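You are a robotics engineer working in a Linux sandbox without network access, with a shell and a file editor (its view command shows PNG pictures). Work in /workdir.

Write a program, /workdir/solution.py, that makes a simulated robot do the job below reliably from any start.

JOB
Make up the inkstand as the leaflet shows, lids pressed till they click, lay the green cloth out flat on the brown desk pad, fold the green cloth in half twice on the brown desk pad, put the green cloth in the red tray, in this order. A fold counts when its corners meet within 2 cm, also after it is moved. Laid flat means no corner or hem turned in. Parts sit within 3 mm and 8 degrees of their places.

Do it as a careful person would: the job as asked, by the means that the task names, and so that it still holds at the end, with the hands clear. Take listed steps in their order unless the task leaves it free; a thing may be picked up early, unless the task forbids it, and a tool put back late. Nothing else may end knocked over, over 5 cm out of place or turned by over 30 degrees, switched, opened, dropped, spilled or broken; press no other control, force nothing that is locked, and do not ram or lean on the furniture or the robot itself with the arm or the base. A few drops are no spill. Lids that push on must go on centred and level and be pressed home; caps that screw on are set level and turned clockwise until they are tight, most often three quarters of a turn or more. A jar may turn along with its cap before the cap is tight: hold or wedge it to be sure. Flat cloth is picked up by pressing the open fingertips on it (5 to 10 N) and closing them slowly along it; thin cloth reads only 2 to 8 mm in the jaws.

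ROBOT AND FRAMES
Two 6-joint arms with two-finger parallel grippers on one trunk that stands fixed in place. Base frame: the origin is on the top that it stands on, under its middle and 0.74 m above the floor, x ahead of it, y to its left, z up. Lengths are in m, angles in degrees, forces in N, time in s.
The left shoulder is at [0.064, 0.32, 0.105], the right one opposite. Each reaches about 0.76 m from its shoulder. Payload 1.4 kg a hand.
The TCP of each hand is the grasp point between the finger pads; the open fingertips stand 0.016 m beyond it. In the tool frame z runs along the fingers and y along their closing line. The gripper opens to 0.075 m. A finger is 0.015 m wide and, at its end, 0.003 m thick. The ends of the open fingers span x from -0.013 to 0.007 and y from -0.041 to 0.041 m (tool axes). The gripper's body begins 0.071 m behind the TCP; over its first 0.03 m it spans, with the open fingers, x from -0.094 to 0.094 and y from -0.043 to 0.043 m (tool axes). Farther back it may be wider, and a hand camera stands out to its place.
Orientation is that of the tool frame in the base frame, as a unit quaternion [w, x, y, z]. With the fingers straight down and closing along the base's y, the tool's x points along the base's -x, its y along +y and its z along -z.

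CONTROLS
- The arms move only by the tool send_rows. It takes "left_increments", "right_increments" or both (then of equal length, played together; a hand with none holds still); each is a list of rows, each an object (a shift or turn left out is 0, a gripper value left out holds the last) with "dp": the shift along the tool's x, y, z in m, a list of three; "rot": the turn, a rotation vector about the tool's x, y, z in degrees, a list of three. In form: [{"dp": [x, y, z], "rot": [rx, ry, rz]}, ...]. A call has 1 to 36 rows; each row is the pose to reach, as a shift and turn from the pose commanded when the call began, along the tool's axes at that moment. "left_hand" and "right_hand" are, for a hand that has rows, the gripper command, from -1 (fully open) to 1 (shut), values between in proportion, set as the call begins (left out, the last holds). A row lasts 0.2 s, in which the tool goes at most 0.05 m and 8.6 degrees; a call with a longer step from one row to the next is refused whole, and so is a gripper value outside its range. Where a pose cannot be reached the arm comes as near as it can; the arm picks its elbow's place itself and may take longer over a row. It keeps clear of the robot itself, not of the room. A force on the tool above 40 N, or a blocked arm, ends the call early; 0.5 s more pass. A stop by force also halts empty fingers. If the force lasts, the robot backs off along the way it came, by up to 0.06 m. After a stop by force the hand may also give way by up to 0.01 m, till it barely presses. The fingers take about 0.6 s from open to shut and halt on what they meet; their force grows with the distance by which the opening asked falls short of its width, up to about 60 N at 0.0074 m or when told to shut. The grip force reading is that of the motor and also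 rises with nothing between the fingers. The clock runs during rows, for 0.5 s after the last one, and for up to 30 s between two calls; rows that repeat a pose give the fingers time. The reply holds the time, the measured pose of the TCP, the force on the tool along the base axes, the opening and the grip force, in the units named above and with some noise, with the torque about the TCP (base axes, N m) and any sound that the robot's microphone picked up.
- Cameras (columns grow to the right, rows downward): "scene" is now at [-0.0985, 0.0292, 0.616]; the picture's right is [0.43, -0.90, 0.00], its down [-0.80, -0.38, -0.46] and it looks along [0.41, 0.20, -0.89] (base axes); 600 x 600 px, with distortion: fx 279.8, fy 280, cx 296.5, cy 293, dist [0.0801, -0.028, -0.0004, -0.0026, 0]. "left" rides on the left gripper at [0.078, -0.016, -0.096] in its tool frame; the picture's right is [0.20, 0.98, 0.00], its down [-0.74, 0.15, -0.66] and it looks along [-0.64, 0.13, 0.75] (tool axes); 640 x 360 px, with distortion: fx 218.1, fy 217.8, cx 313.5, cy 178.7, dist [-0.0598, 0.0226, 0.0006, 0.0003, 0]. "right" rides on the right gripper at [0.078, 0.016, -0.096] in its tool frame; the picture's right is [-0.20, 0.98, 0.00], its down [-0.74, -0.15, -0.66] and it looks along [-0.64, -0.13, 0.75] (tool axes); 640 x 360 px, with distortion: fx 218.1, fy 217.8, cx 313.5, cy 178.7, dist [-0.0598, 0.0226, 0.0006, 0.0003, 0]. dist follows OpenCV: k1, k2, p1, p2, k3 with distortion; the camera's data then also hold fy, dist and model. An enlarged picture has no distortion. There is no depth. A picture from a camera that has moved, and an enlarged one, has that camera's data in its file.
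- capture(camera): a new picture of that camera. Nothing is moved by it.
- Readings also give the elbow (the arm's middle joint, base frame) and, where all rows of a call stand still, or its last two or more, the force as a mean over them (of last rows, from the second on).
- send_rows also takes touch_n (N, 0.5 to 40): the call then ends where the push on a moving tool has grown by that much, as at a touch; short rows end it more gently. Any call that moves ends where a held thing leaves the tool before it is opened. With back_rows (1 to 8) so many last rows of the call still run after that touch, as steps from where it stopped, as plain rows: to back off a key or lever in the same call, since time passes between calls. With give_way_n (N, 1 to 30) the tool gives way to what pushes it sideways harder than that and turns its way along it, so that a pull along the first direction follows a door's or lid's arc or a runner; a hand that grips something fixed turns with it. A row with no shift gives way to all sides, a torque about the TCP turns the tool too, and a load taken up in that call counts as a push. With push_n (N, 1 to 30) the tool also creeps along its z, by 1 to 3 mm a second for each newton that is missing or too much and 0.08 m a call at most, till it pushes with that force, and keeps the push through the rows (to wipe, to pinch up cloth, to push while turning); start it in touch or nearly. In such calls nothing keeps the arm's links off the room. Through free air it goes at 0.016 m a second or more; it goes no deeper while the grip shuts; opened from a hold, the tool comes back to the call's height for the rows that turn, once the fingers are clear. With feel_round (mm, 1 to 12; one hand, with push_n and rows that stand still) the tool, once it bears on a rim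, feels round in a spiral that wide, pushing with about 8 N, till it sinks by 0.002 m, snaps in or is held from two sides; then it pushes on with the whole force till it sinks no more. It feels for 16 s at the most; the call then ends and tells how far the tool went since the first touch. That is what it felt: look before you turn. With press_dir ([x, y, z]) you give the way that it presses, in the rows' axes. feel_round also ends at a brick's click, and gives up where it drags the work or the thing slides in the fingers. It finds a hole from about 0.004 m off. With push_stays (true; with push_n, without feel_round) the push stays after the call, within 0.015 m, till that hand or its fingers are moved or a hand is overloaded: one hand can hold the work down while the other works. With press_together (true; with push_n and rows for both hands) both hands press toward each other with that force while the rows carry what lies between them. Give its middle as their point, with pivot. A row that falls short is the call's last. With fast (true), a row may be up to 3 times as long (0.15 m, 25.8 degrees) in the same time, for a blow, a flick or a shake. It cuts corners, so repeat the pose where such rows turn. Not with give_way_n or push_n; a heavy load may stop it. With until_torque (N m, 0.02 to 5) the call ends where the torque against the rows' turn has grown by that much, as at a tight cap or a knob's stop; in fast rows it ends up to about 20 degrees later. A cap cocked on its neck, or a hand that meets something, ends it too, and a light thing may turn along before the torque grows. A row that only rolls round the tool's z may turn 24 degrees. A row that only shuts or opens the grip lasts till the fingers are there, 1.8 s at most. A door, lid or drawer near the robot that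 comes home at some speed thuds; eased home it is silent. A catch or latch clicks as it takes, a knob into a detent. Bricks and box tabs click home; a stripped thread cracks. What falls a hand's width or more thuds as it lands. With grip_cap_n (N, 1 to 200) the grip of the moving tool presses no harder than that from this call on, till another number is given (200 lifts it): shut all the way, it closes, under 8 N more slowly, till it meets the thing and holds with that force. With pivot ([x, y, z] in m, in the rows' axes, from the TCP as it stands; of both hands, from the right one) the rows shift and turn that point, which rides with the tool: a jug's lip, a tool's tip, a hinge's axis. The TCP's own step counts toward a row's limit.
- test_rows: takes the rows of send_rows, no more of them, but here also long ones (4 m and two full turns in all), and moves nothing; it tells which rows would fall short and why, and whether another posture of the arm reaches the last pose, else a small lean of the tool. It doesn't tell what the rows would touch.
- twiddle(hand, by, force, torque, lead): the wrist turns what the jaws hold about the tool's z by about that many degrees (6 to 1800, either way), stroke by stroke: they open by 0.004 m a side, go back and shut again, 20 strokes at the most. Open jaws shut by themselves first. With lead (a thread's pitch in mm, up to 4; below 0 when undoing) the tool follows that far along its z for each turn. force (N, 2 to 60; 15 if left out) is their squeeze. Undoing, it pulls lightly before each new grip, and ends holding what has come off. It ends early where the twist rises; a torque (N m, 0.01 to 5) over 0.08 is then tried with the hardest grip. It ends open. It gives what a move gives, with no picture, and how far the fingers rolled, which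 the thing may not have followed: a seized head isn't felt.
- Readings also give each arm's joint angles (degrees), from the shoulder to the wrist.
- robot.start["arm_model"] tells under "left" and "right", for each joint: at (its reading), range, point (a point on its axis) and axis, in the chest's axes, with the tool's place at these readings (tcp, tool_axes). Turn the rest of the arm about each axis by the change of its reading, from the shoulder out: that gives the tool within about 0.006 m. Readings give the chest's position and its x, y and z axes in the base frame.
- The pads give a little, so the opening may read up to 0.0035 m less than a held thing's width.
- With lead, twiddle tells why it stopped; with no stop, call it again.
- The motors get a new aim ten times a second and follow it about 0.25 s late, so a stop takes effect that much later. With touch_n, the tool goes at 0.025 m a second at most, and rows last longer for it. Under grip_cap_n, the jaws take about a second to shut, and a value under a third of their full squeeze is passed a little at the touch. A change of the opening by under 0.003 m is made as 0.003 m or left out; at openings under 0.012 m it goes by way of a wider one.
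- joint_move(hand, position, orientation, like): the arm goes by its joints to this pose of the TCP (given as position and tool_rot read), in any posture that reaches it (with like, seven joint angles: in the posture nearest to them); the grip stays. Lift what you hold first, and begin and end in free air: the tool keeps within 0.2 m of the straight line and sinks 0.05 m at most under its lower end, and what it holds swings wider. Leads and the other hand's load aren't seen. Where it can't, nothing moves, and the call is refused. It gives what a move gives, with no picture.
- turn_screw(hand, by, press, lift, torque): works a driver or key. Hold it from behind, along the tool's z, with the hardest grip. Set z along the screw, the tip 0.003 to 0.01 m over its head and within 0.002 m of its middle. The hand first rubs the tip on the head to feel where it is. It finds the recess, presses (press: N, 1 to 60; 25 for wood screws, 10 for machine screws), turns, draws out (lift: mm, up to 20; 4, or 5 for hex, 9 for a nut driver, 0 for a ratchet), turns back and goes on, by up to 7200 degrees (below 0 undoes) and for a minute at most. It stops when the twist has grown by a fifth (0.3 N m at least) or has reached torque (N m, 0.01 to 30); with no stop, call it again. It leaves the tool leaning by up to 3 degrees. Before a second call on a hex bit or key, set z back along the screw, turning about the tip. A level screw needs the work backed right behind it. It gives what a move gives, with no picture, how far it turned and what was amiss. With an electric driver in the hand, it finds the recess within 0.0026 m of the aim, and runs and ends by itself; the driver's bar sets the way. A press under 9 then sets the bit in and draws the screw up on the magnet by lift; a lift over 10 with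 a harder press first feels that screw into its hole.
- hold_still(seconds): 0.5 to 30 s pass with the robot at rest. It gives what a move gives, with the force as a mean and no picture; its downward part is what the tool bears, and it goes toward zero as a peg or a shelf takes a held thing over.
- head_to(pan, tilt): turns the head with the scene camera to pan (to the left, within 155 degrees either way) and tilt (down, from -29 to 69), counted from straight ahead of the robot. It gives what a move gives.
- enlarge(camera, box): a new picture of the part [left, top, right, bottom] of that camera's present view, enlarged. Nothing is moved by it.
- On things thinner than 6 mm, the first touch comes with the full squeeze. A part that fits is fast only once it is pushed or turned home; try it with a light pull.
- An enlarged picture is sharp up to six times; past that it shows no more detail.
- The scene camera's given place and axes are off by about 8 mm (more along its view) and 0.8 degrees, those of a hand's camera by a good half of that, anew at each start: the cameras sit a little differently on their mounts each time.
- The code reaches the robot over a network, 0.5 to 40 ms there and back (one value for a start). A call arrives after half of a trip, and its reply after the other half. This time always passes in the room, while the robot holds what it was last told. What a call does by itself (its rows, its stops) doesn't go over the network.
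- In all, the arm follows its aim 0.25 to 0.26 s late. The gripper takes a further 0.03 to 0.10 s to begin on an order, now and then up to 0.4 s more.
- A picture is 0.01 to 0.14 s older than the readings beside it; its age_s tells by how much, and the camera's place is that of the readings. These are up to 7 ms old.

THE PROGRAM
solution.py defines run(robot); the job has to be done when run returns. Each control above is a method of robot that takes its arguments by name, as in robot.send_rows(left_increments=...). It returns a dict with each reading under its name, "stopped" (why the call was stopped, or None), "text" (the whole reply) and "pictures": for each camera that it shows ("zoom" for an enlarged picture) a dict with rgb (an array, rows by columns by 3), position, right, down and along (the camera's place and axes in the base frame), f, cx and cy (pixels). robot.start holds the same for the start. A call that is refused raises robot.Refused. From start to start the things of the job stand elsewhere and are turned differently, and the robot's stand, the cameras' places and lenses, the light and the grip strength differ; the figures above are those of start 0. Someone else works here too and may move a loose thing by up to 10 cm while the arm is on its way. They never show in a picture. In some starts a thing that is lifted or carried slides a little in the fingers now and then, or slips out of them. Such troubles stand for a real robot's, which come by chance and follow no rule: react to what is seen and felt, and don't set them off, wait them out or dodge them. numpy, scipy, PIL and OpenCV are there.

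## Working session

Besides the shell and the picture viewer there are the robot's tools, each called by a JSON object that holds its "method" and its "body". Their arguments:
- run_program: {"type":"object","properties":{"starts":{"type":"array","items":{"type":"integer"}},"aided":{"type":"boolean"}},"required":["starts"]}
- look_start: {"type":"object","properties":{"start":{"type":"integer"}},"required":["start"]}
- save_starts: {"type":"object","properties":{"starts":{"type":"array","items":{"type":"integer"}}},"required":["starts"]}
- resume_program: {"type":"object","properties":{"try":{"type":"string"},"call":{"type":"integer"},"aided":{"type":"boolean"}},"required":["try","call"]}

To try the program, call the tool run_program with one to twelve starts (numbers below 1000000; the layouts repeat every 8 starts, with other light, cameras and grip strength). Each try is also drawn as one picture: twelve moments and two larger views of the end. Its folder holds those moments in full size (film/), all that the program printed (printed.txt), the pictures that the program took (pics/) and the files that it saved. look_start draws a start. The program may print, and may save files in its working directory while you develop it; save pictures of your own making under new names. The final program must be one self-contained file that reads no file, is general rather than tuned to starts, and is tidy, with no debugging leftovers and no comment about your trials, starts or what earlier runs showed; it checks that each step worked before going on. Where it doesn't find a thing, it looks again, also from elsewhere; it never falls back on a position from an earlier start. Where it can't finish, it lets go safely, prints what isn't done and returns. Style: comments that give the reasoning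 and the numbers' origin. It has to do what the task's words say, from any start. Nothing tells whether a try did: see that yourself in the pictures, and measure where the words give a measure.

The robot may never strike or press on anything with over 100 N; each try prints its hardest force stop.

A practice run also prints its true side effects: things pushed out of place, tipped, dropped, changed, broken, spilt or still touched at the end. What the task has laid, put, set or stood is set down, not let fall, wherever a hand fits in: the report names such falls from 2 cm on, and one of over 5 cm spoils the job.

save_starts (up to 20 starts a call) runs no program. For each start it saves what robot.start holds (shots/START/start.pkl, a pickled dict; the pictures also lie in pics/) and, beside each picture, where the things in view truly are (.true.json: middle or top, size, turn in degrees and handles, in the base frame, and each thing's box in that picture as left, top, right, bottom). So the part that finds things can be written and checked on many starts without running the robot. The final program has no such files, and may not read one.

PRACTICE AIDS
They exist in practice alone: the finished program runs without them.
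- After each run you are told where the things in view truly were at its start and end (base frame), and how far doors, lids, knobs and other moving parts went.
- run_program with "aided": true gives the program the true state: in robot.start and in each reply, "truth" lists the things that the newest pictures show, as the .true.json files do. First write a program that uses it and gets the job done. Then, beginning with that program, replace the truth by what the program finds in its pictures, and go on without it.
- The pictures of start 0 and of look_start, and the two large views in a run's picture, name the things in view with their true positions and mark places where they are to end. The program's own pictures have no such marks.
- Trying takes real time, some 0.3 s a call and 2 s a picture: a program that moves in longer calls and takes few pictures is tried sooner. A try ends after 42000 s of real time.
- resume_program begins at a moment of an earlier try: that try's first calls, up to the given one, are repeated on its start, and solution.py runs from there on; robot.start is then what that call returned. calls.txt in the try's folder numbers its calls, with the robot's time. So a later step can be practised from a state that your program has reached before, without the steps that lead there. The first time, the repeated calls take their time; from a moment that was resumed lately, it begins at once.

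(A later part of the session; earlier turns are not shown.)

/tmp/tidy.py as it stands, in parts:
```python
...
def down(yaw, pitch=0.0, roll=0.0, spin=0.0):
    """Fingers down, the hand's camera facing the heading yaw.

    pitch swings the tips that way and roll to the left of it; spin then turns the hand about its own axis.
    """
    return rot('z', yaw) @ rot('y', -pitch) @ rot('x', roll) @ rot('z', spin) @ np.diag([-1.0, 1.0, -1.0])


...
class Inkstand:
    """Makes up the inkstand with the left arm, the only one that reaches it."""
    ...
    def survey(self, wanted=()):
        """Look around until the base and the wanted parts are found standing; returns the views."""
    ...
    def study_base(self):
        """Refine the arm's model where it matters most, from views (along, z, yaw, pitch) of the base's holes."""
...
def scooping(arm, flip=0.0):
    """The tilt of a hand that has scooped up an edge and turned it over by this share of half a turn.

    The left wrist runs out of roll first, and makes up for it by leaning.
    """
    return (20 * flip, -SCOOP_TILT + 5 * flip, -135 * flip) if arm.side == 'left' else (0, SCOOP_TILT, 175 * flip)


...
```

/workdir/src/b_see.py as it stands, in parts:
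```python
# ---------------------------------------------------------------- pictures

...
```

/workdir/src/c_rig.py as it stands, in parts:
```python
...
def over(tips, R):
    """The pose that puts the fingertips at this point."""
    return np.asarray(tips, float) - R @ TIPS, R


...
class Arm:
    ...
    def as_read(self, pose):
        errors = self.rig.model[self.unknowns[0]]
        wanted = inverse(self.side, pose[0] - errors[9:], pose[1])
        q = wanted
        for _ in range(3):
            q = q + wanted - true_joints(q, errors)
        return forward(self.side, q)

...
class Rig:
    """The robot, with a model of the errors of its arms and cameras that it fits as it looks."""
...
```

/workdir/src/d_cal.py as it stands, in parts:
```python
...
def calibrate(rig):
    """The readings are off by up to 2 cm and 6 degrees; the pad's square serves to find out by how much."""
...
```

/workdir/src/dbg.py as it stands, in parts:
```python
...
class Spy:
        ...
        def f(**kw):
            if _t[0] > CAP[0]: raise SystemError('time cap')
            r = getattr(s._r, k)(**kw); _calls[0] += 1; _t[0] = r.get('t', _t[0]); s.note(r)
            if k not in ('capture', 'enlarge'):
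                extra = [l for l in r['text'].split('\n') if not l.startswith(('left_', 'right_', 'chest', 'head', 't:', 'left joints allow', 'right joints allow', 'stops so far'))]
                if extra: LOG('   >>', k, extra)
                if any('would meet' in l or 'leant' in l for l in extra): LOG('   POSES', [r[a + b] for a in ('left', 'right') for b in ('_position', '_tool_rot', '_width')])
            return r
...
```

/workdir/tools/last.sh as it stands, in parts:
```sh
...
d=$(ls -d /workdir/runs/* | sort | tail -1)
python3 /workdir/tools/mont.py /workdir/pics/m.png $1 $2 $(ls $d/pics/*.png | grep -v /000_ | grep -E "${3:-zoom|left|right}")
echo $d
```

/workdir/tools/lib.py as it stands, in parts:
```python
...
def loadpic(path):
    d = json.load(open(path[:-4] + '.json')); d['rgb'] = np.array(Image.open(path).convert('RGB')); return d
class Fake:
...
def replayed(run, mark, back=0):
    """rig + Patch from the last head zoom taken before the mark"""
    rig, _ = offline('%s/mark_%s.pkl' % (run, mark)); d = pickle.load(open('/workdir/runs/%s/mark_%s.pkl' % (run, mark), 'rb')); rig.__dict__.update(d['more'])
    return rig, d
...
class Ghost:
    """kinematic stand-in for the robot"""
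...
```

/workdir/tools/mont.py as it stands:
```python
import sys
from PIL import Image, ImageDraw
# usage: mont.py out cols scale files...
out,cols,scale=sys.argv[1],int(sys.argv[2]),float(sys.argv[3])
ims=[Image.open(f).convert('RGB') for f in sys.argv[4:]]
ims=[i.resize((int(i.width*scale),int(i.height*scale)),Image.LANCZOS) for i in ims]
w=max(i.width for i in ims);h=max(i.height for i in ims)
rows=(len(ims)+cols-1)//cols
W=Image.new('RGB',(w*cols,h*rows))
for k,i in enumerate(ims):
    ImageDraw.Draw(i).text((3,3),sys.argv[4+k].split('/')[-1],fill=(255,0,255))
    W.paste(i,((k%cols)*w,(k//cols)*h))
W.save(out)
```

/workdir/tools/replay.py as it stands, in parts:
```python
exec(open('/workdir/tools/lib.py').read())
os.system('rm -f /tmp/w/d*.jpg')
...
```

{"method": "run_program", "body": {"starts": [202,206,204,207,212,213], "aided": true}}

```text
start 202: the program ran to its end; ended at 561 s after 312 calls; force stops 0; side effects: signing cloth is still touched; picture: runs/117_start202/film.png
truly, at the start (base frame, m): inkstand base middle [0.108, 0.549, 0.015], turned 91.0 degrees; inkwell middle [0.267, 0.623, 0.027], turned 97.0 degrees; pen socket middle [0.364, 0.516, 0.022], turned 92.0 degrees; desk pen middle [0.344, 0.465, 0.066], turned 92.0 degrees; inkwell middle [0.339, 0.625, 0.027], turned 88.0 degrees; pen socket middle [0.249, 0.513, 0.022], turned 92.0 degrees; desk pen middle [0.272, 0.463, 0.066], turned 92.0 degrees; sand shaker middle [0.307, 0.515, 0.028], turned 92.0 degrees; inkwell lid middle [0.341, 0.565, 0.015], turned 92.0 degrees; inkwell lid middle [0.269, 0.563, 0.015], turned 92.0 degrees; green cloth middle [0.185, 0.217, 0.025], its own corners [[0.276, 0.157, 0.006], [0.256, 0.236, 0.001], [0.128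, 0.3, 0.001], [0.152, 0.144, 0.001]], 18% lying open; brown desk pad top [0.2, 0.215, 0.0], turned 90.0 degrees; red tray inside top [0.275, -0.128, 0.005], turned 69.0 degrees; red tray middle [0.275, -0.128, 0.011], turned 69.0 degrees; inkstand leaflet middle [-0.145, 0.495, 0.133], turned 89.0 degrees; inkstand parts tray middle [0.306, 0.549, 0.019], turned 92.0 degrees
truly, at the end (base frame, m): inkstand base middle [0.108, 0.549, 0.015], turned 91.0 degrees; inkwell middle [0.267, 0.623, 0.027], turned 97.0 degrees; desk pen middle [0.344, 0.465, 0.066], turned 92.0 degrees; inkwell middle [0.339, 0.625, 0.027], turned 88.0 degrees; desk pen middle [0.272, 0.463, 0.066], turned 92.0 degrees; inkwell lid middle [0.269, 0.563, 0.015], turned 92.0 degrees; green cloth middle [0.313, 0.185, 0.003], its own corners [[0.272, 0.047, 0.017], [0.195, 0.33, 0.005], [0.443, 0.348, 0.016], [0.462, 0.038, -0.004]], 78% lying open; brown desk pad top [0.2, 0.215, 0.0], turned 90.0 degrees; red tray middle [0.275, -0.128, 0.011], turned 69.0 degrees; inkstand parts tray middle [0.306, 0.549, 0.019], turned 92.0 degrees; inkstand leaflet middle [-0.145, 0.495, 0.133], turned 89.0 degrees

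start 206: the program ran to its end; ended at 560 s after 336 calls; force stops 0; side effects: signing cloth is still touched; picture: runs/117_start206/film.png
truly, at the start (base frame, m): inkstand base middle [0.123, 0.567, 0.015], turned 90.0 degrees; inkwell middle [0.281, 0.623, 0.027], turned 93.0 degrees; pen socket middle [0.371, 0.512, 0.022], turned 88.0 degrees; desk pen middle [0.348, 0.461, 0.066], turned 88.0 degrees; inkwell middle [0.353, 0.621, 0.027], turned 84.0 degrees; pen socket middle [0.256, 0.515, 0.022], turned 88.0 degrees; desk pen middle [0.276, 0.463, 0.066], turned 88.0 degrees; sand shaker middle [0.314, 0.513, 0.028], turned 88.0 degrees; inkwell lid middle [0.351, 0.561, 0.015], turned 88.0 degrees; inkwell lid middle [0.279, 0.563, 0.015], turned 88.0 degrees; green cloth middle [0.185, 0.217, 0.025], its own corners [[0.276, 0.157, 0.006], [0.256, 0.236, 0.001], [0.128, 0.3, 0.001], [0.152, 0.144, 0.001]], 18% lying open; brown desk pad top [0.2, 0.215, 0.0], turned 90.0 degrees; red tray inside top [0.269, -0.143, 0.005], turned 74.0 degrees; inkstand parts tray middle [0.315, 0.547, 0.019], turned 88.0 degrees; red tray middle [0.269, -0.143, 0.011], turned 74.0 degrees; inkstand leaflet middle [-0.158, 0.525, 0.133], turned 80.0 degrees
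truly, at the end (base frame, m): inkstand base middle [0.123, 0.567, 0.015], turned 90.0 degrees; inkwell middle [0.281, 0.623, 0.027], turned 93.0 degrees; pen socket middle [0.371, 0.512, 0.022], turned 88.0 degrees; desk pen middle [0.348, 0.461, 0.066], turned 88.0 degrees; inkwell middle [0.353, 0.621, 0.027], turned 84.0 degrees; pen socket middle [0.256, 0.515, 0.022], turned 88.0 degrees; desk pen middle [0.276, 0.463, 0.066], turned 88.0 degrees; sand shaker middle [0.314, 0.513, 0.028], turned 88.0 degrees; inkwell lid middle [0.351, 0.561, 0.015], turned 88.0 degrees; inkwell lid middle [0.279, 0.563, 0.015], turned 88.0 degrees; green cloth middle [0.318, 0.123, 0.003], its own corners [[0.243, 0.046, 0.001], [0.246, 0.047, 0.002], [0.25, 0.048, 0.008], [0.251, 0.049, 0.009]], 25% lying open; brown desk pad top [0.2, 0.215, 0.0], turned 90.0 degrees; red tray inside top [0.269, -0.143, 0.005], turned 74.0 degrees; red tray middle [0.269, -0.143, 0.011], turned 74.0 degrees; inkstand parts tray middle [0.315, 0.547, 0.019], turned 88.0 degrees

start 204: the program ran to its end; ended at 561 s after 291 calls; force stops 0; side effects: signing cloth is still touched; picture: runs/117_start204/film.png
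truly, at the start (base frame, m): inkstand base middle [0.097, 0.565, 0.015], turned 79.0 degrees; inkwell middle [0.264, 0.61, 0.027], turned 95.0 degrees; pen socket middle [0.358, 0.501, 0.022], turned 90.0 degrees; desk pen middle [0.336, 0.45, 0.066], turned 90.0 degrees; inkwell middle [0.336, 0.61, 0.027], turned 86.0 degrees; pen socket middle [0.242, 0.501, 0.022], turned 90.0 degrees; desk pen middle [0.264, 0.45, 0.066], turned 90.0 degrees; sand shaker middle [0.3, 0.501, 0.028], turned 90.0 degrees; inkwell lid middle [0.336, 0.55, 0.015], turned 90.0 degrees; inkwell lid middle [0.264, 0.55, 0.015], turned 90.0 degrees; green cloth middle [0.185, 0.217, 0.025], its own corners [[0.276, 0.157, 0.006], [0.256, 0.236, 0.001], [0.128, 0.3, 0.001], [0.152, 0.144, 0.001]], 18% lying open; brown desk pad top [0.2, 0.215, 0.0], turned 90.0 degrees; red tray inside top [0.287, -0.12, 0.005], turned 97.0 degrees; red tray middle [0.287, -0.12, 0.011], turned 97.0 degrees; inkstand leaflet middle [-0.144, 0.504, 0.133], turned 88.0 degrees; inkstand parts tray middle [0.3, 0.535, 0.019], turned 90.0 degrees
truly, at the end (base frame, m): inkstand base middle [0.097, 0.565, 0.015], turned 79.0 degrees; inkwell middle [0.264, 0.61, 0.027], turned 95.0 degrees; pen socket middle [0.358, 0.501, 0.022], turned 90.0 degrees; desk pen middle [0.336, 0.45, 0.066], turned 90.0 degrees; inkwell middle [0.336, 0.61, 0.027], turned 86.0 degrees; desk pen middle [0.264, 0.45, 0.066], turned 90.0 degrees; green cloth middle [0.26, 0.223, 0.002], its own corners [[0.118, 0.07, 0.001], [0.428, 0.086, 0.001], [0.412, 0.303, 0.001], [0.115, 0.321, 0.001]], 85% lying open; brown desk pad top [0.2, 0.215, 0.0], turned 90.0 degrees; red tray inside top [0.287, -0.12, 0.005], turned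 97.0 degrees; red tray middle [0.287, -0.12, 0.011], turned 97.0 degrees; inkstand parts tray middle [0.3, 0.535, 0.019], turned 90.0 degrees; inkstand leaflet middle [-0.144, 0.504, 0.133], turned 88.0 degrees

start 207: the program ran to its end; ended at 561 s after 314 calls; force stops 0; side effects: signing cloth is still touched; picture: runs/117_start207/film.png
truly, at the start (base frame, m): inkstand base middle [0.102, 0.561, 0.015], turned 79.0 degrees; inkwell middle [0.264, 0.61, 0.027], turned 95.0 degrees; pen socket middle [0.358, 0.501, 0.022], turned 90.0 degrees; desk pen middle [0.336, 0.45, 0.066], turned 90.0 degrees; inkwell middle [0.336, 0.61, 0.027], turned 86.0 degrees; pen socket middle [0.242, 0.501, 0.022], turned 90.0 degrees; desk pen middle [0.264, 0.45, 0.066], turned 90.0 degrees; sand shaker middle [0.3, 0.501, 0.028], turned 90.0 degrees; inkwell lid middle [0.336, 0.55, 0.015], turned 90.0 degrees; inkwell lid middle [0.264, 0.55, 0.015], turned 90.0 degrees; green cloth middle [0.185, 0.217, 0.025], its own corners [[0.276, 0.157, 0.006], [0.256, 0.236, 0.001], [0.128, 0.3, 0.001], [0.152, 0.144, 0.001]], 18% lying open; brown desk pad top [0.2, 0.215, 0.0], turned 90.0 degrees; red tray inside top [0.303, -0.144, 0.005], turned 93.0 degrees; red tray middle [0.303, -0.144, 0.011], turned 93.0 degrees; inkstand parts tray middle [0.3, 0.535, 0.019], turned 90.0 degrees; inkstand leaflet middle [-0.151, 0.446, 0.133], turned 94.0 degrees
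truly, at the end (base frame, m): inkstand base middle [0.102, 0.561, 0.015], turned 79.0 degrees; inkwell middle [0.264, 0.61, 0.027], turned 95.0 degrees; pen socket middle [0.358, 0.501, 0.022], turned 90.0 degrees; desk pen middle [0.336, 0.45, 0.066], turned 90.0 degrees; inkwell middle [0.336, 0.61, 0.027], turned 86.0 degrees; desk pen middle [0.264, 0.45, 0.066], turned 90.0 degrees; green cloth middle [0.308, 0.208, 0.002], its own corners [[0.397, 0.06, 0.001], [0.393, 0.062, 0.001], [0.37, 0.363, 0.004], [0.372, 0.369, 0.008]], 51% lying open; brown desk pad top [0.2, 0.215, 0.0], turned 90.0 degrees; inkstand parts tray middle [0.3, 0.535, 0.019], turned 90.0 degrees; red tray middle [0.303, -0.144, 0.011], turned 93.0 degrees

start 212: the program ran to its end; ended at 560 s after 314 calls; force stops 0; side effects: signing cloth is still touched; picture: runs/117_start212/film.png
truly, at the start (base frame, m): inkstand base middle [0.097, 0.565, 0.015], turned 79.0 degrees; inkwell middle [0.264, 0.61, 0.027], turned 95.0 degrees; pen socket middle [0.358, 0.501, 0.022], turned 90.0 degrees; desk pen middle [0.336, 0.45, 0.066], turned 90.0 degrees; inkwell middle [0.336, 0.61, 0.027], turned 86.0 degrees; pen socket middle [0.242, 0.501, 0.022], turned 90.0 degrees; desk pen middle [0.264, 0.45, 0.066], turned 90.0 degrees; sand shaker middle [0.3, 0.501, 0.028], turned 90.0 degrees; inkwell lid middle [0.336, 0.55, 0.015], turned 90.0 degrees; inkwell lid middle [0.264, 0.55, 0.015], turned 90.0 degrees; green cloth middle [0.185, 0.217, 0.025], its own corners [[0.276, 0.157, 0.006], [0.256, 0.236, 0.001], [0.128, 0.3, 0.001], [0.152, 0.144, 0.001]], 18% lying open; brown desk pad top [0.2, 0.215, 0.0], turned 90.0 degrees; red tray inside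 top [0.287, -0.12, 0.005], turned 97.0 degrees; inkstand parts tray middle [0.3, 0.535, 0.019], turned 90.0 degrees; red tray middle [0.287, -0.12, 0.011], turned 97.0 degrees; inkstand leaflet middle [-0.144, 0.504, 0.133], turned 88.0 degrees
truly, at the end (base frame, m): inkstand base middle [0.097, 0.565, 0.015], turned 79.0 degrees; inkwell middle [0.264, 0.61, 0.027], turned 95.0 degrees; pen socket middle [0.358, 0.501, 0.022], turned 90.0 degrees; desk pen middle [0.336, 0.45, 0.066], turned 90.0 degrees; inkwell middle [0.336, 0.61, 0.027], turned 86.0 degrees; pen socket middle [0.242, 0.501, 0.022], turned 90.0 degrees; desk pen middle [0.264, 0.45, 0.066], turned 90.0 degrees; sand shaker middle [0.3, 0.501, 0.028], turned 90.0 degrees; inkwell lid middle [0.336, 0.55, 0.015], turned 90.0 degrees; inkwell lid middle [0.264, 0.55, 0.015], turned 90.0 degrees; green cloth middle [0.258, 0.182, 0.002], its own corners [[0.16, 0.037, 0.001], [0.107, 0.333, 0.01], [0.412, 0.335, 0.001], [0.412, 0.089, 0.001]], 88% lying open; brown desk pad top [0.2, 0.215, 0.0], turned 90.0 degrees; red tray inside top [0.287, -0.12, 0.005], turned 97.0 degrees; red tray middle [0.287, -0.12, 0.011], turned 97.0 degrees; inkstand parts tray middle [0.3, 0.535, 0.019], turned 90.0 degrees

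start 213: the program ran to its end; ended at 563 s after 313 calls; force stops 0; side effects: none; picture: runs/117_start213/film.png
truly, at the start (base frame, m): inkstand base middle [0.112, 0.537, 0.015], turned 93.0 degrees; inkwell middle [0.264, 0.61, 0.027], turned 95.0 degrees; pen socket middle [0.358, 0.501, 0.022], turned 90.0 degrees; desk pen middle [0.336, 0.45, 0.066], turned 90.0 degrees; inkwell middle [0.336, 0.61, 0.027], turned 86.0 degrees; pen socket middle [0.242, 0.501, 0.022], turned 90.0 degrees; desk pen middle [0.264, 0.45, 0.066], turned 90.0 degrees; sand shaker middle [0.3, 0.501, 0.028], turned 90.0 degrees; inkwell lid middle [0.336, 0.55, 0.015], turned 90.0 degrees; inkwell lid middle [0.264, 0.55, 0.015], turned 90.0 degrees; green cloth middle [0.185, 0.217, 0.025], its own corners [[0.276, 0.157, 0.006], [0.256, 0.236, 0.001], [0.128, 0.3, 0.001], [0.152, 0.144, 0.001]], 18% lying open; brown desk pad top [0.2, 0.215, 0.0], turned 90.0 degrees; red tray inside top [0.273, -0.152, 0.005], turned 83.0 degrees; inkstand parts tray middle [0.3, 0.535, 0.019], turned 90.0 degrees; red tray middle [0.273, -0.152, 0.011], turned 83.0 degrees; inkstand leaflet middle [-0.114, 0.584, 0.133], turned 88.0 degrees
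truly, at the end (base frame, m): inkstand base middle [0.112, 0.537, 0.015], turned 93.0 degrees; inkwell middle [0.264, 0.61, 0.027], turned 95.0 degrees; pen socket middle [0.358, 0.501, 0.022], turned 90.0 degrees; desk pen middle [0.336, 0.45, 0.066], turned 90.0 degrees; inkwell middle [0.336, 0.61, 0.027], turned 86.0 degrees; pen socket middle [0.242, 0.501, 0.022], turned 90.0 degrees; desk pen middle [0.264, 0.45, 0.066], turned 90.0 degrees; sand shaker middle [0.3, 0.501, 0.028], turned 90.0 degrees; inkwell lid middle [0.336, 0.55, 0.015], turned 90.0 degrees; inkwell lid middle [0.264, 0.55, 0.015], turned 90.0 degrees; green cloth middle [0.349, 0.197, -0.007], its own corners [[0.197, 0.039, 0.001], [0.467, 0.047, -0.059], [0.459, 0.353, -0.064], [0.203, 0.346, 0.016]], 82% lying open; brown desk pad top [0.2, 0.215, 0.0], turned 90.0 degrees; red tray inside top [0.273, -0.152, 0.005], turned 83.0 degrees; red tray middle [0.273, -0.152, 0.011], turned 83.0 degrees; inkstand parts tray middle [0.3, 0.535, 0.019], turned 90.0 degrees
```

```bash
cd /workdir; for s in 202 206 204 207 212 213; do echo == $s; grep -E "hands|scoop|TROUBLE|FAILED|pad \[.*\] 0|>>" runs/117_start$s/log.txt | grep -v "push\|grip" | cut -c1-150 | head -14; done
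```

```text
== 202
[64 92s] pad [0.2031 0.2227 1.0094] 0.44959800207678796
[126 217s] TROUBLE a hand does not hold the cloth ['pull_open', 'pinch', 'check_hold']
[178 322s] TROUBLE a hand does not hold the cloth ['pull_open', 'pinch', 'check_hold']
[228 422s] TROUBLE a hand does not hold the cloth ['pull_open', 'pinch', 'check_hold']
[286 530s]    hands [ 0.   0.   0.  -2.3 -1.6  0.7] [ 0.   0.   0.  -1.6  0.4 -1.7]
[289 532s]    hands [ 0.   0.   0.   3.7  2.1 -0.4] [ 1.7 -0.8 -0.4  4.2  1.7  0.6]
[296 537s]    hands [1.6 0.5 1.9 0.8 1.  1.1] [ 0.8 -0.4  1.4 -3.1 -2.  -0.2]
[298 537s] scoop [0.0, 0.0]
[298 537s] TROUBLE a hand does not hold the cloth ['hang_out', 'take_far_edge', 'scoop', 'check_hold']
[312 561s] FAILED SystemError('time cap') [('main', 2672), ('do_job', 2653), ('spread_out', 2521), ('draw_in', 2356), ('slide', 2216), ('carry', 2073)
== 206
[76 102s] pad [0.1995 0.2225 0.1644] 0.4460029692010969
[176 296s]    hands [-1.   0.9  0.5  2.7  1.3 -0.1] [ 0.   0.   0.   5.2  3.9 -0.2]
[179 298s]    hands [0.  0.  0.  4.8 1.7 0.2] [ 0.5  0.   1.   3.1  1.7 -0.7]
[186 303s]    hands [-0.1  1.5  1.4  3.6  1.   1. ] [ 0.4 -0.8  2.2 -2.  -1.6  0.8]
[188 303s] scoop [0.0017, 0.0017]
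[237 404s]    hands [ 0.   0.   0.  -3.8 -2.1  0.1] [ 0.   0.   0.   2.8  1.7 -0.5]
[240 406s]    hands [ 0.   0.   0.   4.6  1.5 -0.9] [ 0.   0.   0.   3.7  1.5 -0.5]
[247 410s]    hands [-0.4  2.1  2.   2.1  1.9  0.6] [-0.  -2.4  2.2 -3.7 -3.7  0.6]
[249 410s] scoop [0.0014, 0.0017]
[302 512s]    hands [ 0.4  0.6  0.9 -4.  -1.   0.5] [ 0.3 -0.1 -1.9  3.4  0.9 -1.9]
[305 514s]    hands [ 0.4 -0.1 -0.8  4.8  2.4 -0.7] [ 0.1  0.6 -1.3  3.2  0.5 -0.8]
[311 518s]    hands [1.4 5.  5.9 1.1 3.2 2.1] [-0.5 -2.6  1.5 -2.8 -3.   0. ]
[313 518s] scoop [0.002, 0.002]
== 204
[64 92s] pad [0.2011 0.2145 0.1985] 0.4475736388465397
[117 216s]    >> send_rows ['stopped in row 4 (right hand): the held thing left the tool; the commanded pose is now the measured one']
[117 216s] TROUBLE stopped in row 4 (right hand): the held thing left the tool; the commanded pose is now the measured one ['pull_open', 'pinch', 'mov
[256 499s]    hands [ 0.   0.   0.  -3.9 -3.2  0.8] [ 0.1  0.2 -1.7 -5.  -2.   0.5]
[259 502s]    hands [ 0.   0.   0.   3.6  0.6 -0.2] [ 0.   0.   0.   3.6  0.4 -1. ]
[266 507s]    hands [ 0.1  0.2  1.5 -2.2 -0.5  0.7] [-1.5 -1.4  2.2 -3.  -1.9 -0.5]
[268 507s] scoop [0.0016, 0.0018]
[291 562s] FAILED SystemError('time cap') [('main', 2672), ('do_job', 2653), ('spread_out', 2521), ('draw_in', 2356), ('slide', 2220), ('shift', 2085)
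== 207
[64 93s] pad [ 0.1995  0.2155 -0.0803] 0.4460347776513779
[97 157s] TROUBLE a hand does not hold the cloth ['pull_open', 'pinch', 'check_hold']
[114 193s] TROUBLE a hand does not hold the cloth ['pull_open', 'pinch', 'check_hold']
[138 246s] TROUBLE a hand does not hold the cloth ['pull_open', 'pinch', 'check_hold']
[219 403s]    hands [ 0.   0.   0.  -4.  -1.9  0.1] [ 0.   0.   0.   4.5  1.9 -1. ]
[222 406s]    hands [ 0.   0.   0.   3.9  2.  -0.3] [-0.1 -1.8  0.   3.2  1.6  0.1]
[229 411s]    hands [ 0.1  0.8  1.1  3.1  1.7 -0.8] [-0.3 -2.4  1.5 -3.  -1.9 -0.8]
[231 411s] scoop [0.0018, 0.0014]
[280 514s]    hands [ 0.   0.   0.  -3.5 -1.9  0.3] [ 0.5 -0.  -0.6  3.6  3.2 -0.1]
[283 516s]    hands [ 0.5  0.1 -1.7  4.6  2.5 -0.9] [-0.3 -0.7 -1.1  3.   1.6 -0.1]
[290 521s]    hands [ 0.6  2.6 -0.3  3.8  2.5  1.1] [-0.4 -2.8  1.9 -2.6 -4.   0.2]
[292 521s] scoop [0.0014, 0.0014]
== 212
[64 92s] pad [0.197  0.2119 0.3611] 0.44346902483090167
[181 323s]    hands [ 0.   0.   0.  -3.9 -2.2  0.5] [ 0.8  0.7 -0.7  3.2  1.9  0. ]
[184 326s]    hands [-1.  -0.8 -1.2  6.5  2.6  0.5] [ 0.   0.   0.   3.8  2.1 -0.4]
[191 331s]    hands [-0.4 -0.6 -1.3  0.5 -0.2  0.1] [ 0.3 -0.9  2.5 -2.9 -3.1 -0.5]
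[193 331s] scoop [0.0, 0.0008]
[193 331s] TROUBLE a hand does not hold the cloth ['hang_out', 'take_far_edge', 'scoop', 'check_hold']
[225 394s] TROUBLE a hand does not hold the cloth ['pull_open', 'pinch', 'check_hold']
[268 470s]    hands [ 0.   0.   0.  -3.8 -2.3  0.2] [-0.1  0.5 -0.7  2.8  0.6 -0.8]
[271 472s]    hands [0.  0.  0.  4.6 1.2 0.1] [ 0.3 -0.2 -1.1  3.5  1.7  0.6]
[278 477s]    hands [ 0.5  0.3  0.7  3.2  1.2 -0.2] [ 0.5 -1.1  0.6 -1.9 -1.6 -0.2]
[280 477s] scoop [0.0019, 0.0015]
[314 560s] FAILED SystemError('time cap') [('main', 2672), ('do_job', 2653), ('spread_out', 2532), ('pull_open', 2436), ('pinch', 2163), ('work_finger
== 213
[64 92s] pad [0.1938 0.2192 0.3049] 0.4403068713780867
[97 151s] TROUBLE a hand does not hold the cloth ['pull_open', 'pinch', 'check_hold']
[124 202s] TROUBLE a hand does not hold the cloth ['pull_open', 'pinch', 'check_hold']
[286 516s]    hands [-1.  -1.   0.6 -4.2 -2.3  0.2] [ 0.4  1.1 -1.2  3.8  1.1 -1. ]
[289 518s]    hands [-1.2 -0.8 -0.9  4.3  1.9  0. ] [ 1.   0.3 -1.2  3.7  1.4 -0.4]
[296 523s]    hands [-0.6 -0.2 -0.3  2.7  0.9 -0.6] [ 1.2 -0.6  1.4 -1.8 -1.2  1.7]
[298 523s] scoop [0.0014, 0.0017]
[313 563s] FAILED SystemError('time cap') [('main', 2672), ('do_job', 2653), ('spread_out', 2521), ('draw_in', 2356), ('slide', 2214), ('set_down', 21
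```

```bash
cd /workdir && f() { ls runs/117_start$1/d*_scoop.jpg | sed -n ${2}p; }; python3 tools/mont.py pics/m.png 2 0.85 $(f 202 1) $(f 212 1) $(f 206 1) $(f 206 2); for s in 202 212 206; do grep -B7 -m1 "   hands" runs/117_start$s/log.txt | cut -c1-230; done
```

```text
[267 495s] oblong off [-14. -89.   9. -18.] blunt [1. 8. 7. 1.] ragged 11 skew 4.8 [0.2894 0.1779]
[267 495s] corner 0.001 width 0.313
[269 495s] CLOTH 37 p area 0.79 [[0.212, 0.035, 0.017], [0.16, 0.318, 0.005], [0.407, 0.314, 0.023], [0.399, 0.008, 0.001]] 0.77 0.026 {}
[269 495s] ends [0.4042 0.0215 0.4248 0.3333]
[279 515s]    slide [-0. -1. 19.] [ 0. -0. -3.] | [-1. -1.  9.] [-9. -2.  6.] [array([17., -6.,  0.]), array([0., 0., 0.])]
[283 521s] CLOTH 38 p area 0.78 [[0.272, 0.047, 0.017], [0.2, 0.331, 0.005], [0.449, 0.344, 0.018], [0.462, 0.036, -0.004]] 0.78 0.026 {}
[283 521s] ends [0.4613 0.0497 0.4615 0.3631]
[286 530s]    hands [ 0.   0.   0.  -2.3 -1.6  0.7] [ 0.   0.   0.  -1.6  0.4 -1.7]
[146 257s] ends [0.445  0.0576 0.3763 0.3273]
[158 281s]    slide [-2.  2.  1.] [ 0.  0. -5.] | [-3. -3.  6.] [-4. -1.  1.] [array([12., 14.,  0.]), array([0., 0., 0.])]
[162 286s] CLOTH 28 p area 0.73 [[0.168, 0.177, 0.001], [0.229, 0.298, 0.004], [0.448, 0.339, 0.001], [0.444, 0.067, 0.001]] 0.71 0.033 {}
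[162 286s] ends [0.4475 0.0598 0.4409 0.3347]
[174 308s]    slide [-0. -1.  0.] [-1. -0. -7.] | [-1. -2.  5.] [-8. -1.  3.] [array([15., -1.,  0.]), array([0., 0., 0.])]
[178 314s] CLOTH 29 p area 0.74 [[0.168, 0.177, 0.001], [0.244, 0.31, 0.004], [0.463, 0.339, -0.006], [0.447, 0.07, 0.0]] 0.73 0.033 {}
[178 314s] ends [0.4496 0.0607 0.4497 0.3332]
[181 323s]    hands [ 0.   0.   0.  -3.9 -2.2  0.5] [ 0.8  0.7 -0.7  3.2  1.9  0. ]
[156 259s] oblong off [ -7. -26.   5. -40.] blunt [ 8. 12.  9.  3.] ragged 10 skew -2.8 [0.2757 0.2099]
[156 259s] corner 0.008 width 0.310
[158 259s] CLOTH 27 p area 0.85 [[0.181, 0.054, 0.003], [0.424, 0.065, 0.001], [0.381, 0.376, 0.001], [0.166, 0.335, 0.002]] 0.84 0.023 {}
[158 259s] ends [0.4214 0.0736 0.3783 0.3823]
[169 281s]    slide [ 0. -1.  4.] [-1. -2. -1.] | [-2.  3.  6.] [-6.  0.  2.] [array([14., -1.,  0.]), array([ 0., -0.,  0.])]
[173 286s] CLOTH 28 p area 0.84 [[0.217, 0.061, 0.002], [0.462, 0.046, -0.005], [0.463, 0.36, -0.007], [0.243, 0.352, 0.002]] 0.86 0.019 {}
[173 286s] ends [0.4546 0.0557 0.4511 0.3636]
[176 296s]    hands [-1.   0.9  0.5  2.7  1.3 -0.1] [ 0.   0.   0.   5.2  3.9 -0.2]
```

View /workdir/pics/m.png

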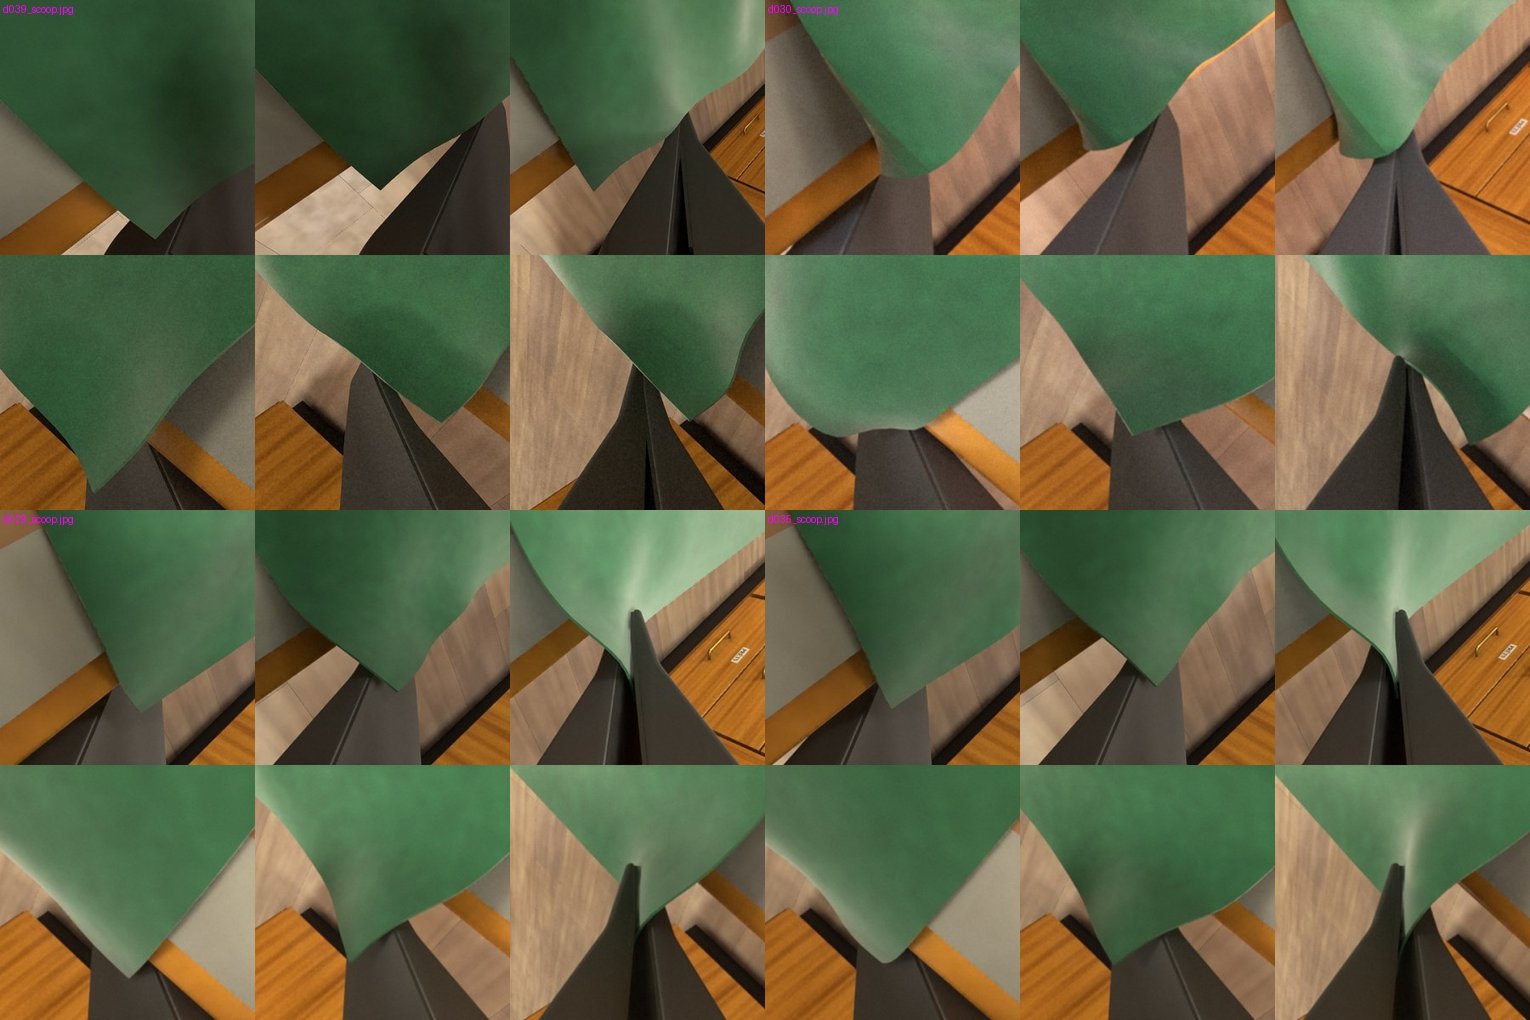

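```bash
cd /workdir && cat > /tmp/seq.py <<'EOF'
import sys
def seq(s,a,b):
    L=[l.split() for l in open('/workdir/runs/116_start%s/calls.txt'%s) if l[0].isdigit()]
    t=[float(l[1]) for l in L]
    print(s,' '.join(('%.1f'%(t[i]-t[i-1]) if L[i][3]=='send_rows' else {'capture':'\n[%s]C'%L[i][0],'enlarge':'E','hold_still':'HOLD'}.get(L[i][3],L[i][3])) for i in range(a,b)))
seq(sys.argv[1],int(sys.argv[2]),int(sys.argv[3]))
EOF
python3 /tmp/seq.py 200 270 345; python3 /tmp/seq.py 206 280 560;  python3 /tmp/seq.py 202 330 560
```

```text
200 2.4 
[272]C E 
[274]C E 4.6 2.2 1.8 1.3 1.3 1.4 1.3 4.2 1.6 2.2 2.0 3.4 2.2 
[289]C E 3.8 2.2 1.8 1.3 1.3 1.3 1.3 2.3 1.7 2.4 2.0 3.4 2.3 
[304]C E 3.8 2.7 3.2 2.3 1.0 0.9 0.9 0.9 1.0 6.7 3.3 4.4 HOLD 9.0 1.8 0.9 1.9 1.9 3.1 2.8 
[326]C E 4.1 2.3 1.6 1.3 1.4 1.3 1.3 4.4 1.3 2.2 2.0 3.7 2.6 
[341]C E 
[343]C E 4.2
206 3.8 1.3 1.3 2.6 
[285]C E 14.1 2.2 1.3 1.3 1.2 1.2 1.4 1.8 2.4 3.4 2.1 1.4 1.3 0.7 0.7 1.2 1.5 1.7 7.0 1.2 1.2 1.2 1.2 1.2 1.1 1.2 1.2 1.2 1.2 1.2 1.2 1.1 9.6 3.2 1.3 1.8 3.4 3.0 
[325]C E 12.4 2.2 1.3 0.7 0.7 1.2 1.1 1.7 1.3 1.3 4.0 
[338]C E 12.9 2.2 1.3 0.7 1.2 1.2 0.9 1.8 1.3 1.3 4.0 
[351]C E 12.4 2.2 1.3 1.2 1.2 0.9 0.9 1.7 1.3 1.3 4.0 
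[364]C E 12.2 2.2 1.3 1.2 0.7 1.2 1.1 1.7 1.4 1.1 3.9 
[377]C E 13.0 2.2 1.3 0.7 1.2 1.2 1.1 1.7 1.4 1.3 3.9 
[390]C E 12.4 2.2 1.3 1.2 1.2 1.2 0.9 1.7 1.4 1.3 4.0 
[403]C E 12.9 2.1 1.4 0.7 0.7 0.7 1.1 1.7 2.4 4.0 2.2 1.3 1.3 1.2 1.2 1.2 1.8 1.8 6.0 1.2 1.2 1.2 10.1 3.5 1.3 1.9 4.5 3.6 
[433]C E 12.7 2.2 1.3 0.7 1.2 1.2 5.5 1.7 1.4 1.3 4.0 
[446]C E 4.6 2.3 1.8 1.3 1.3 1.3 3.5 2.7 3.0 1.8 3.5 2.6 
[460]C E 11.4 2.2 1.3 0.7 1.2 1.2 1.1 1.7 1.3 1.4 3.7 1.3 
[474]C E 11.3 2.2 1.3 0.7 1.2 1.2 5.5 1.7 1.3 1.3 4.0 
[487]C E 11.7 2.2 1.3 1.2 1.2 0.7 5.6 1.7 1.3 1.3 4.0 
[500]C E 15.9 2.1 1.3 1.4 1.2 1.2 1.2 1.1 1.7 1.7 3.8 2.2 1.3 1.2 0.7 1.3 0.7 1.7 9.0 1.2 1.1 1.2 10.0 3.3 1.3 1.9 3.8 2.6 
[530]C E 11.2 2.1 1.3 1.2 1.3 0.7 1.4 1.7 1.1 2.4 2.1 1.3 1.3 1.3 1.2 1.2 1.6 1.7 5.6 1.2 1.1 1.2 1.1 9.4 3.3 1.5 1.9 3.7 2.6
202 1.3 1.0 1.7 1.2 3.5 2.2 1.3 1.3 0.7 1.2 1.0 1.7 7.0 1.2 1.2 1.2 1.3 1.2 1.2 1.1 1.3 9.7 3.3 1.6 1.9 3.4 2.4 
[358]C E 13.3 2.2 1.4 0.7 1.3 0.7 5.5 1.8 1.3 1.3 3.6 
[371]C E 13.8 2.2 1.3 1.3 1.2 0.8 1.4 1.7 2.0 2.4 2.1 1.4 1.3 1.3 1.3 0.7 1.5 1.7 6.0 1.4 9.7 2.9 1.3 2.0 4.0 2.8 
[399]C E 17.7 2.2 1.4 1.3 1.2 0.8 1.2 1.0 1.7 2.6 3.5 2.2 1.4 0.7 1.3 1.2 1.1 1.8 7.2 1.2 1.2 1.2 1.2 1.2 1.2 1.1 1.2 9.5 3.3 1.4 1.8 3.6 2.6 
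[434]C E 10.8 2.1 1.4 0.7 1.3 0.7 1.1 1.8 1.3 1.3 4.0 
[447]C E 10.6 2.2 1.4 1.2 1.3 0.7 1.1 1.8 1.3 1.3 4.0 
[460]C E 
[462]C E 4.7 2.2 1.8 1.3 1.4 1.3 3.5 1.8 2.1 2.0 3.6 2.5 
[476]C E 3.9 3.0 3.2 2.1 1.0 0.9 0.9 1.0 0.9 1.3 1.4 3.3 1.4 1.3 3.0 
[493]C E 4.3 2.4 1.8 1.3 1.3 1.4 4.3 2.4 2.8 1.9 3.7 2.6 
[507]C E 26.1 2.1 1.4 1.2 1.2 0.8 1.6 1.8 1.1 5.8 2.1 1.3 1.4 1.2 0.8 0.7 1.7 1.7 8.3 1.2 1.2 1.2 1.2 1.2 1.2 1.2 1.2 1.2 9.1 2.9 1.8 1.9 3.4 3.0 
[543]C E 
[545]C E 4.2 2.1 1.8 1.3 1.4 1.3 1.4 3.5 1.6 2.2 1.9 3.4 2.4 
[560]C
```

```bash
cd /workdir && cat > /tmp/seq2.py <<'EOF'
import sys,glob
for run in sys.argv[1:]:
    L=[l.split() for l in open('/workdir/runs/%s/calls.txt'%run) if l[0].isdigit()]
    t=[float(l[1]) for l in L]; cyc=[]
    for i in range(255,len(L)):
        if L[i][3]=='capture': cyc.append([int(L[i][0]),[]])
        elif cyc and L[i][3]!='enlarge': cyc[-1][1].append(round(t[i]-t[i-1],1) if L[i][3]=='send_rows' else -1)
    out=''; ex=[]
    for n,c in cyc:
        if not c: k=''
        elif -1 in c: k='H'
        elif len(c)>8 and all(0.8<=x<=1.05 for x in c[4:8]): k='s%d'%len(c); ex.append((n,c))
        elif c[0]>7: k='P' if len(c)>23 and max(c[-8:-4])>8 else 'x' if len(c)<16 else 'y'
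        else: k='-'
        out+=k
    print(run,out[:700]); print(*ex[:4],sep='\n')
EOF
python3 /tmp/seq2.py 116_start206 116_start202 116_start204 116_start207 116_start203
```

```text
116_start206 yPxxxxxxPx-xxxPP-s15-xxxxPPxxxxP-s15----s15--x--s15--xxyxPxP-xxxyx-xxxxxP----s15-----s15-x-s15----P--s15-----P-------s15-y--s15-y--s15---s15-P--------s15-P-------s15-x--s15---s15--------s15---s15----s15-x----------y---s15-x-----y-------PxP---s15--P----s15-P-s15--s15-x------x----s15-P----s15--s15-x-s15--s15-P--s15----s15-x-s15--s15-P-s15--s15-y-s15--s15-P--s15--P-----s15---s15-yx-----s15-----s15----s15--x--s15----s15--y----x--s15---s15-------P---s15------s15--s15-P---s15-----s15--y-P--P----s15-x---s15----s15--P--s15-P-----s15----s15-x--s15---s15-P--s15-P---s15-----s15-P----s15--x--s15-----x--s15------P-----------s15--x----s15--------x---s15-----s15--x---------s15--P---s15----s15
(577, [3.9, 3.0, 3.1, 2.1, 1.0, 0.9, 0.9, 0.9, 0.9, 1.3, 1.3, 3.6, 1.3, 1.3, 3.0])
(823, [3.4, 2.8, 3.1, 2.1, 1.0, 0.9, 0.9, 0.9, 1.0, 1.3, 1.3, 3.2, 1.3, 1.3, 2.8])
(897, [3.7, 2.7, 3.1, 2.2, 0.9, 0.9, 0.9, 0.9, 0.9, 1.3, 1.3, 3.2, 1.3, 1.3, 2.8])
(986, [3.7, 2.8, 3.1, 2.2, 0.9, 0.9, 0.9, 0.9, 1.4, 1.3, 1.4, 3.1, 1.5, 1.3, 2.8])
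116_start202 yPPxPPxx-s15-P-s15-P-----P--s15-y-H-x---x-s15-x-s15-P---s15---s15--x-----s15---s15----s15---x--s15---s15--P-s15-x--s15--P---s15---P--P--s15---s15-x----xxxP-----P----s15---x-------s15---P----s15-xP-s15-P-s15-P----H---s15----P------------x--s15---------P---s15--P--s15--x-s15--P--H--P--s15--s15-x-s15--s15-P---s15--P-s15-P-s15-P--H-y-s15-P-----s15----s15--s15----s15-x--s15-P-s15-y--s15-P-s15-P-s15---s15--P--s15---s15-P------s15--s15--s15
(476, [3.9, 3.0, 3.2, 2.1, 1.0, 0.9, 0.9, 1.0, 0.9, 1.3, 1.4, 3.3, 1.4, 1.3, 3.0])
(560, [3.6, 2.8, 3.2, 2.1, 1.0, 0.9, 1.0, 0.9, 1.4, 6.0, 1.3, 3.4, 1.3, 1.4, 2.8])
(763, [3.7, 2.8, 3.2, 2.1, 0.9, 1.0, 0.9, 0.9, 1.0, 1.3, 1.3, 3.4, 1.4, 1.3, 2.8])
(964, [3.8, 2.7, 3.2, 2.2, 0.9, 1.0, 0.9, 0.9, 1.0, 1.3, 1.4, 3.1, 1.4, 1.3, 2.8])
116_start204 yxPP-PP--H----H---s15---H----s15--s15--x---P-H--H-P---H----s9-----------s10--
(635, [3.6, 2.7, 3.1, 2.2, 0.9, 0.9, 0.9, 1.0, 0.9, 1.3, 1.3, 3.2, 1.3, 1.3, 2.8])
(785, [3.6, 2.7, 3.2, 2.1, 0.9, 0.9, 1.0, 0.9, 0.9, 1.3, 1.3, 3.2, 1.3, 1.3, 2.8])
(836, [3.5, 2.8, 3.2, 2.1, 0.9, 0.9, 1.0, 0.9, 0.9, 1.3, 1.3, 3.2, 1.3, 1.3, 2.8])
(1255, [3.6, 2.8, 3.1, 2.2, 0.9, 0.9, 0.9, 0.9, 0.9])
116_start207 -PPP--H---s9----------yyyPxP-PP---H---s9----------PP-s15-y-H-P----P-H--s9-----P--H----H---s9-----------s10--
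(489, [3.7, 2.8, 3.2, 2.4, 0.9, 0.9, 1.0, 0.9, 1.1])
(940, [3.6, 2.8, 3.2, 2.2, 0.9, 1.0, 0.9, 1.0, 0.9])
(1120, [3.7, 2.8, 3.2, 2.1, 1.0, 0.9, 1.0, 0.9, 1.0, 1.3, 1.4, 3.4, 1.3, 1.4, 2.7])
(1432, [3.6, 2.8, 3.2, 2.4, 0.9, 0.9, 1.0, 0.9, 1.0])
116_start203 P-P-H-x-H-P-H---------------x-
```

```bash
cd /workdir && cat > /tmp/rp.py <<'EOF'
exec(open('/workdir/tools/lib.py').read())
s=sys.argv[1]
LOG=lambda *a: print(*a) if a[0]=='fit' and 'learn' in a[2] else None
run='/workdir/runs/116_start'+s
dr,d=replayed('117_start'+s,'ink')
pics=[f for f in sorted(glob.glob(run+'/pics/*.png'),key=lambda f:int(f.split('/')[-1].split('_')[0])) if '/000_' not in f]
rig=Rig(Fake(d['start']))
class G(Ghost):
    w={'left':0.075,'right':0.075}
    def head_to(s,**k): pass
    def reply(s):
        r=Ghost.reply(s)
        for a in rig.arms: r[a.side+'_width']=min(a.opening,0.0751)
        return r
    def capture(s,camera): f=pics.pop(0); assert camera in f,(camera,f); return {'pictures':{camera:loadpic(f)}}
    def enlarge(s,camera,box): f=pics.pop(0); assert 'zoom' in f,f; return {'pictures':{'zoom':loadpic(f)}}
rig.robot=G(rig)
calibrate(rig); I=Inkstand(rig); I.survey(I.parts); del rig.obstacles['parts tray']; I.study_base()
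for r in (rig,dr):
    b=r.model['pad'][0]+0.2465
    print(r.model['pad'],[ (a.as_read(over([b,r.model['pad'][1]+y,0.0],down(0,*scooping(a))))[0]*1000).round(1) for a,y in zip(r.arms,(-0.15,0.12))])
EOF
(python3 /tmp/rp.py 206 > /tmp/o206 2>&1 &  python3 /tmp/rp.py 202 > /tmp/o202 2>&1; wait); cat /tmp/o206; grep "fit.*learn" runs/117_start206/log.txt; tail -2 /tmp/o202;  grep "fit.*learn" runs/117_start202/log.txt
```

```text
fit 2 learn pad n 101 share 0.96 surprise 4.3 rms 0.06
fit 3 learn pad n 84 share 1.00 surprise 5.4 rms 0.09
fit 4 learn pad n 89 share 0.96 surprise 1.2 rms 0.10
fit 5 learn pad n 75 share 0.95 surprise 5.9 rms 0.16
fit 6 learn pad n 44 share 0.31 surprise 1.4 rms 0.05
fit 7 learn pad n 13 share 0.13 surprise 2.2 rms 0.05
fit 8 learn pad n 26 share 0.20 surprise 6.0 rms 0.14
fit 9 learn pad n 105 share 1.00 surprise 1.5 rms 0.07
fit 10 learn pad n 96 share 1.00 surprise 1.6 rms 0.05
fit 11 learn pad n 86 share 1.00 surprise 1.5 rms 0.07
fit 12 learn pad n 102 share 0.95 surprise 2.0 rms 0.05
fit 13 learn pad n 76 share 1.00 surprise 0.9 rms 0.05
fit 17 learn base n 220 share 1.00 surprise 4.0 rms 0.15
fit 18 learn base n 179 share 1.00 surprise 4.5 rms 0.13
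fit 19 learn base n 175 share 0.98 surprise 3.5 rms 0.21
fit 20 learn base n 114 share 1.00 surprise 2.0 rms 0.12
[0.2062 0.2279 1.0561] [array([481.6,  76.2,  -4.9]), array([450.5, 345. ,  11. ])]
[0.1995 0.2225 0.1644] [array([460.6,  49.1,  11.1]), array([448.5, 349.7,  11.4])]
[42 44s] fit 2 learn pad n 98 share 1.00 surprise 2.6 rms 0.06
[42 44s] fit 3 learn pad n 84 share 1.00 surprise 2.7 rms 0.08
[42 44s] fit 4 learn pad n 76 share 1.00 surprise 3.6 rms 0.06
[42 44s] fit 5 learn pad n 83 share 0.71 surprise 1.5 rms 0.06
[42 44s] fit 6 learn pad n 113 share 0.89 surprise 4.4 rms 0.06
[42 44s] fit 7 learn pad n 85 share 0.91 surprise 3.1 rms 0.15
[42 44s] fit 8 learn pad n 94 share 0.86 surprise 3.6 rms 0.07
[59 71s] fit 9 learn pad n 103 share 1.00 surprise 0.9 rms 0.09
[59 71s] fit 10 learn pad n 99 share 1.00 surprise 1.6 rms 0.07
[59 71s] fit 11 learn pad n 89 share 1.00 surprise 1.7 rms 0.07
[59 71s] fit 12 learn pad n 102 share 0.96 surprise 2.2 rms 0.05
[59 71s] fit 13 learn pad n 76 share 1.00 surprise 0.6 rms 0.05
[74 96s] fit 17 learn base n 213 share 1.00 surprise 4.3 rms 0.14
[74 96s] fit 18 learn base n 176 share 1.00 surprise 4.3 rms 0.17
[74 96s] fit 19 learn base n 173 share 0.98 surprise 3.1 rms 0.21
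[74 96s] fit 20 learn base n 111 share 1.00 surprise 1.9 rms 0.14
[0.2036 0.2222 1.0249] [array([471.6,  72.8,  -0.1]), array([450.3, 337.7,  11.3])]
[0.2031 0.2227 1.0094] [array([471.1,  72.5,  -0.5]), array([450.3, 337.7,  11.5])]
[30 33s] fit 2 learn pad n 83 share 1.00 surprise 1.0 rms 0.09
[30 33s] fit 3 learn pad n 97 share 0.91 surprise 5.3 rms 0.10
[30 33s] fit 4 learn pad n 88 share 0.93 surprise 2.4 rms 0.09
[30 33s] fit 5 learn pad n 86 share 0.92 surprise 5.0 rms 0.10
[30 33s] fit 6 learn pad n 17 share 0.18 surprise 1.6 rms 0.07
[30 33s] fit 7 learn pad n 27 share 0.20 surprise 0.4 rms 0.05
[30 33s] fit 8 learn pad n 21 share 0.25 surprise 7.1 rms 0.46
[47 60s] fit 9 learn pad n 103 share 1.00 surprise 0.6 rms 0.07
[47 60s] fit 10 learn pad n 98 share 0.94 surprise 0.9 rms 0.08
[47 60s] fit 11 learn pad n 77 share 1.00 surprise 1.6 rms 0.08
[47 60s] fit 12 learn pad n 78 share 0.95 surprise 3.6 rms 0.14
[47 60s] fit 13 learn pad n 84 share 0.90 surprise 1.4 rms 0.08
[62 86s] fit 17 learn base n 213 share 1.00 surprise 5.6 rms 0.15
[62 86s] fit 18 learn base n 175 share 1.00 surprise 6.1 rms 0.13
[62 86s] fit 19 learn base n 174 share 0.98 surprise 3.4 rms 0.20
[62 86s] fit 20 learn base n 111 share 1.00 surprise 4.4 rms 0.16
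```

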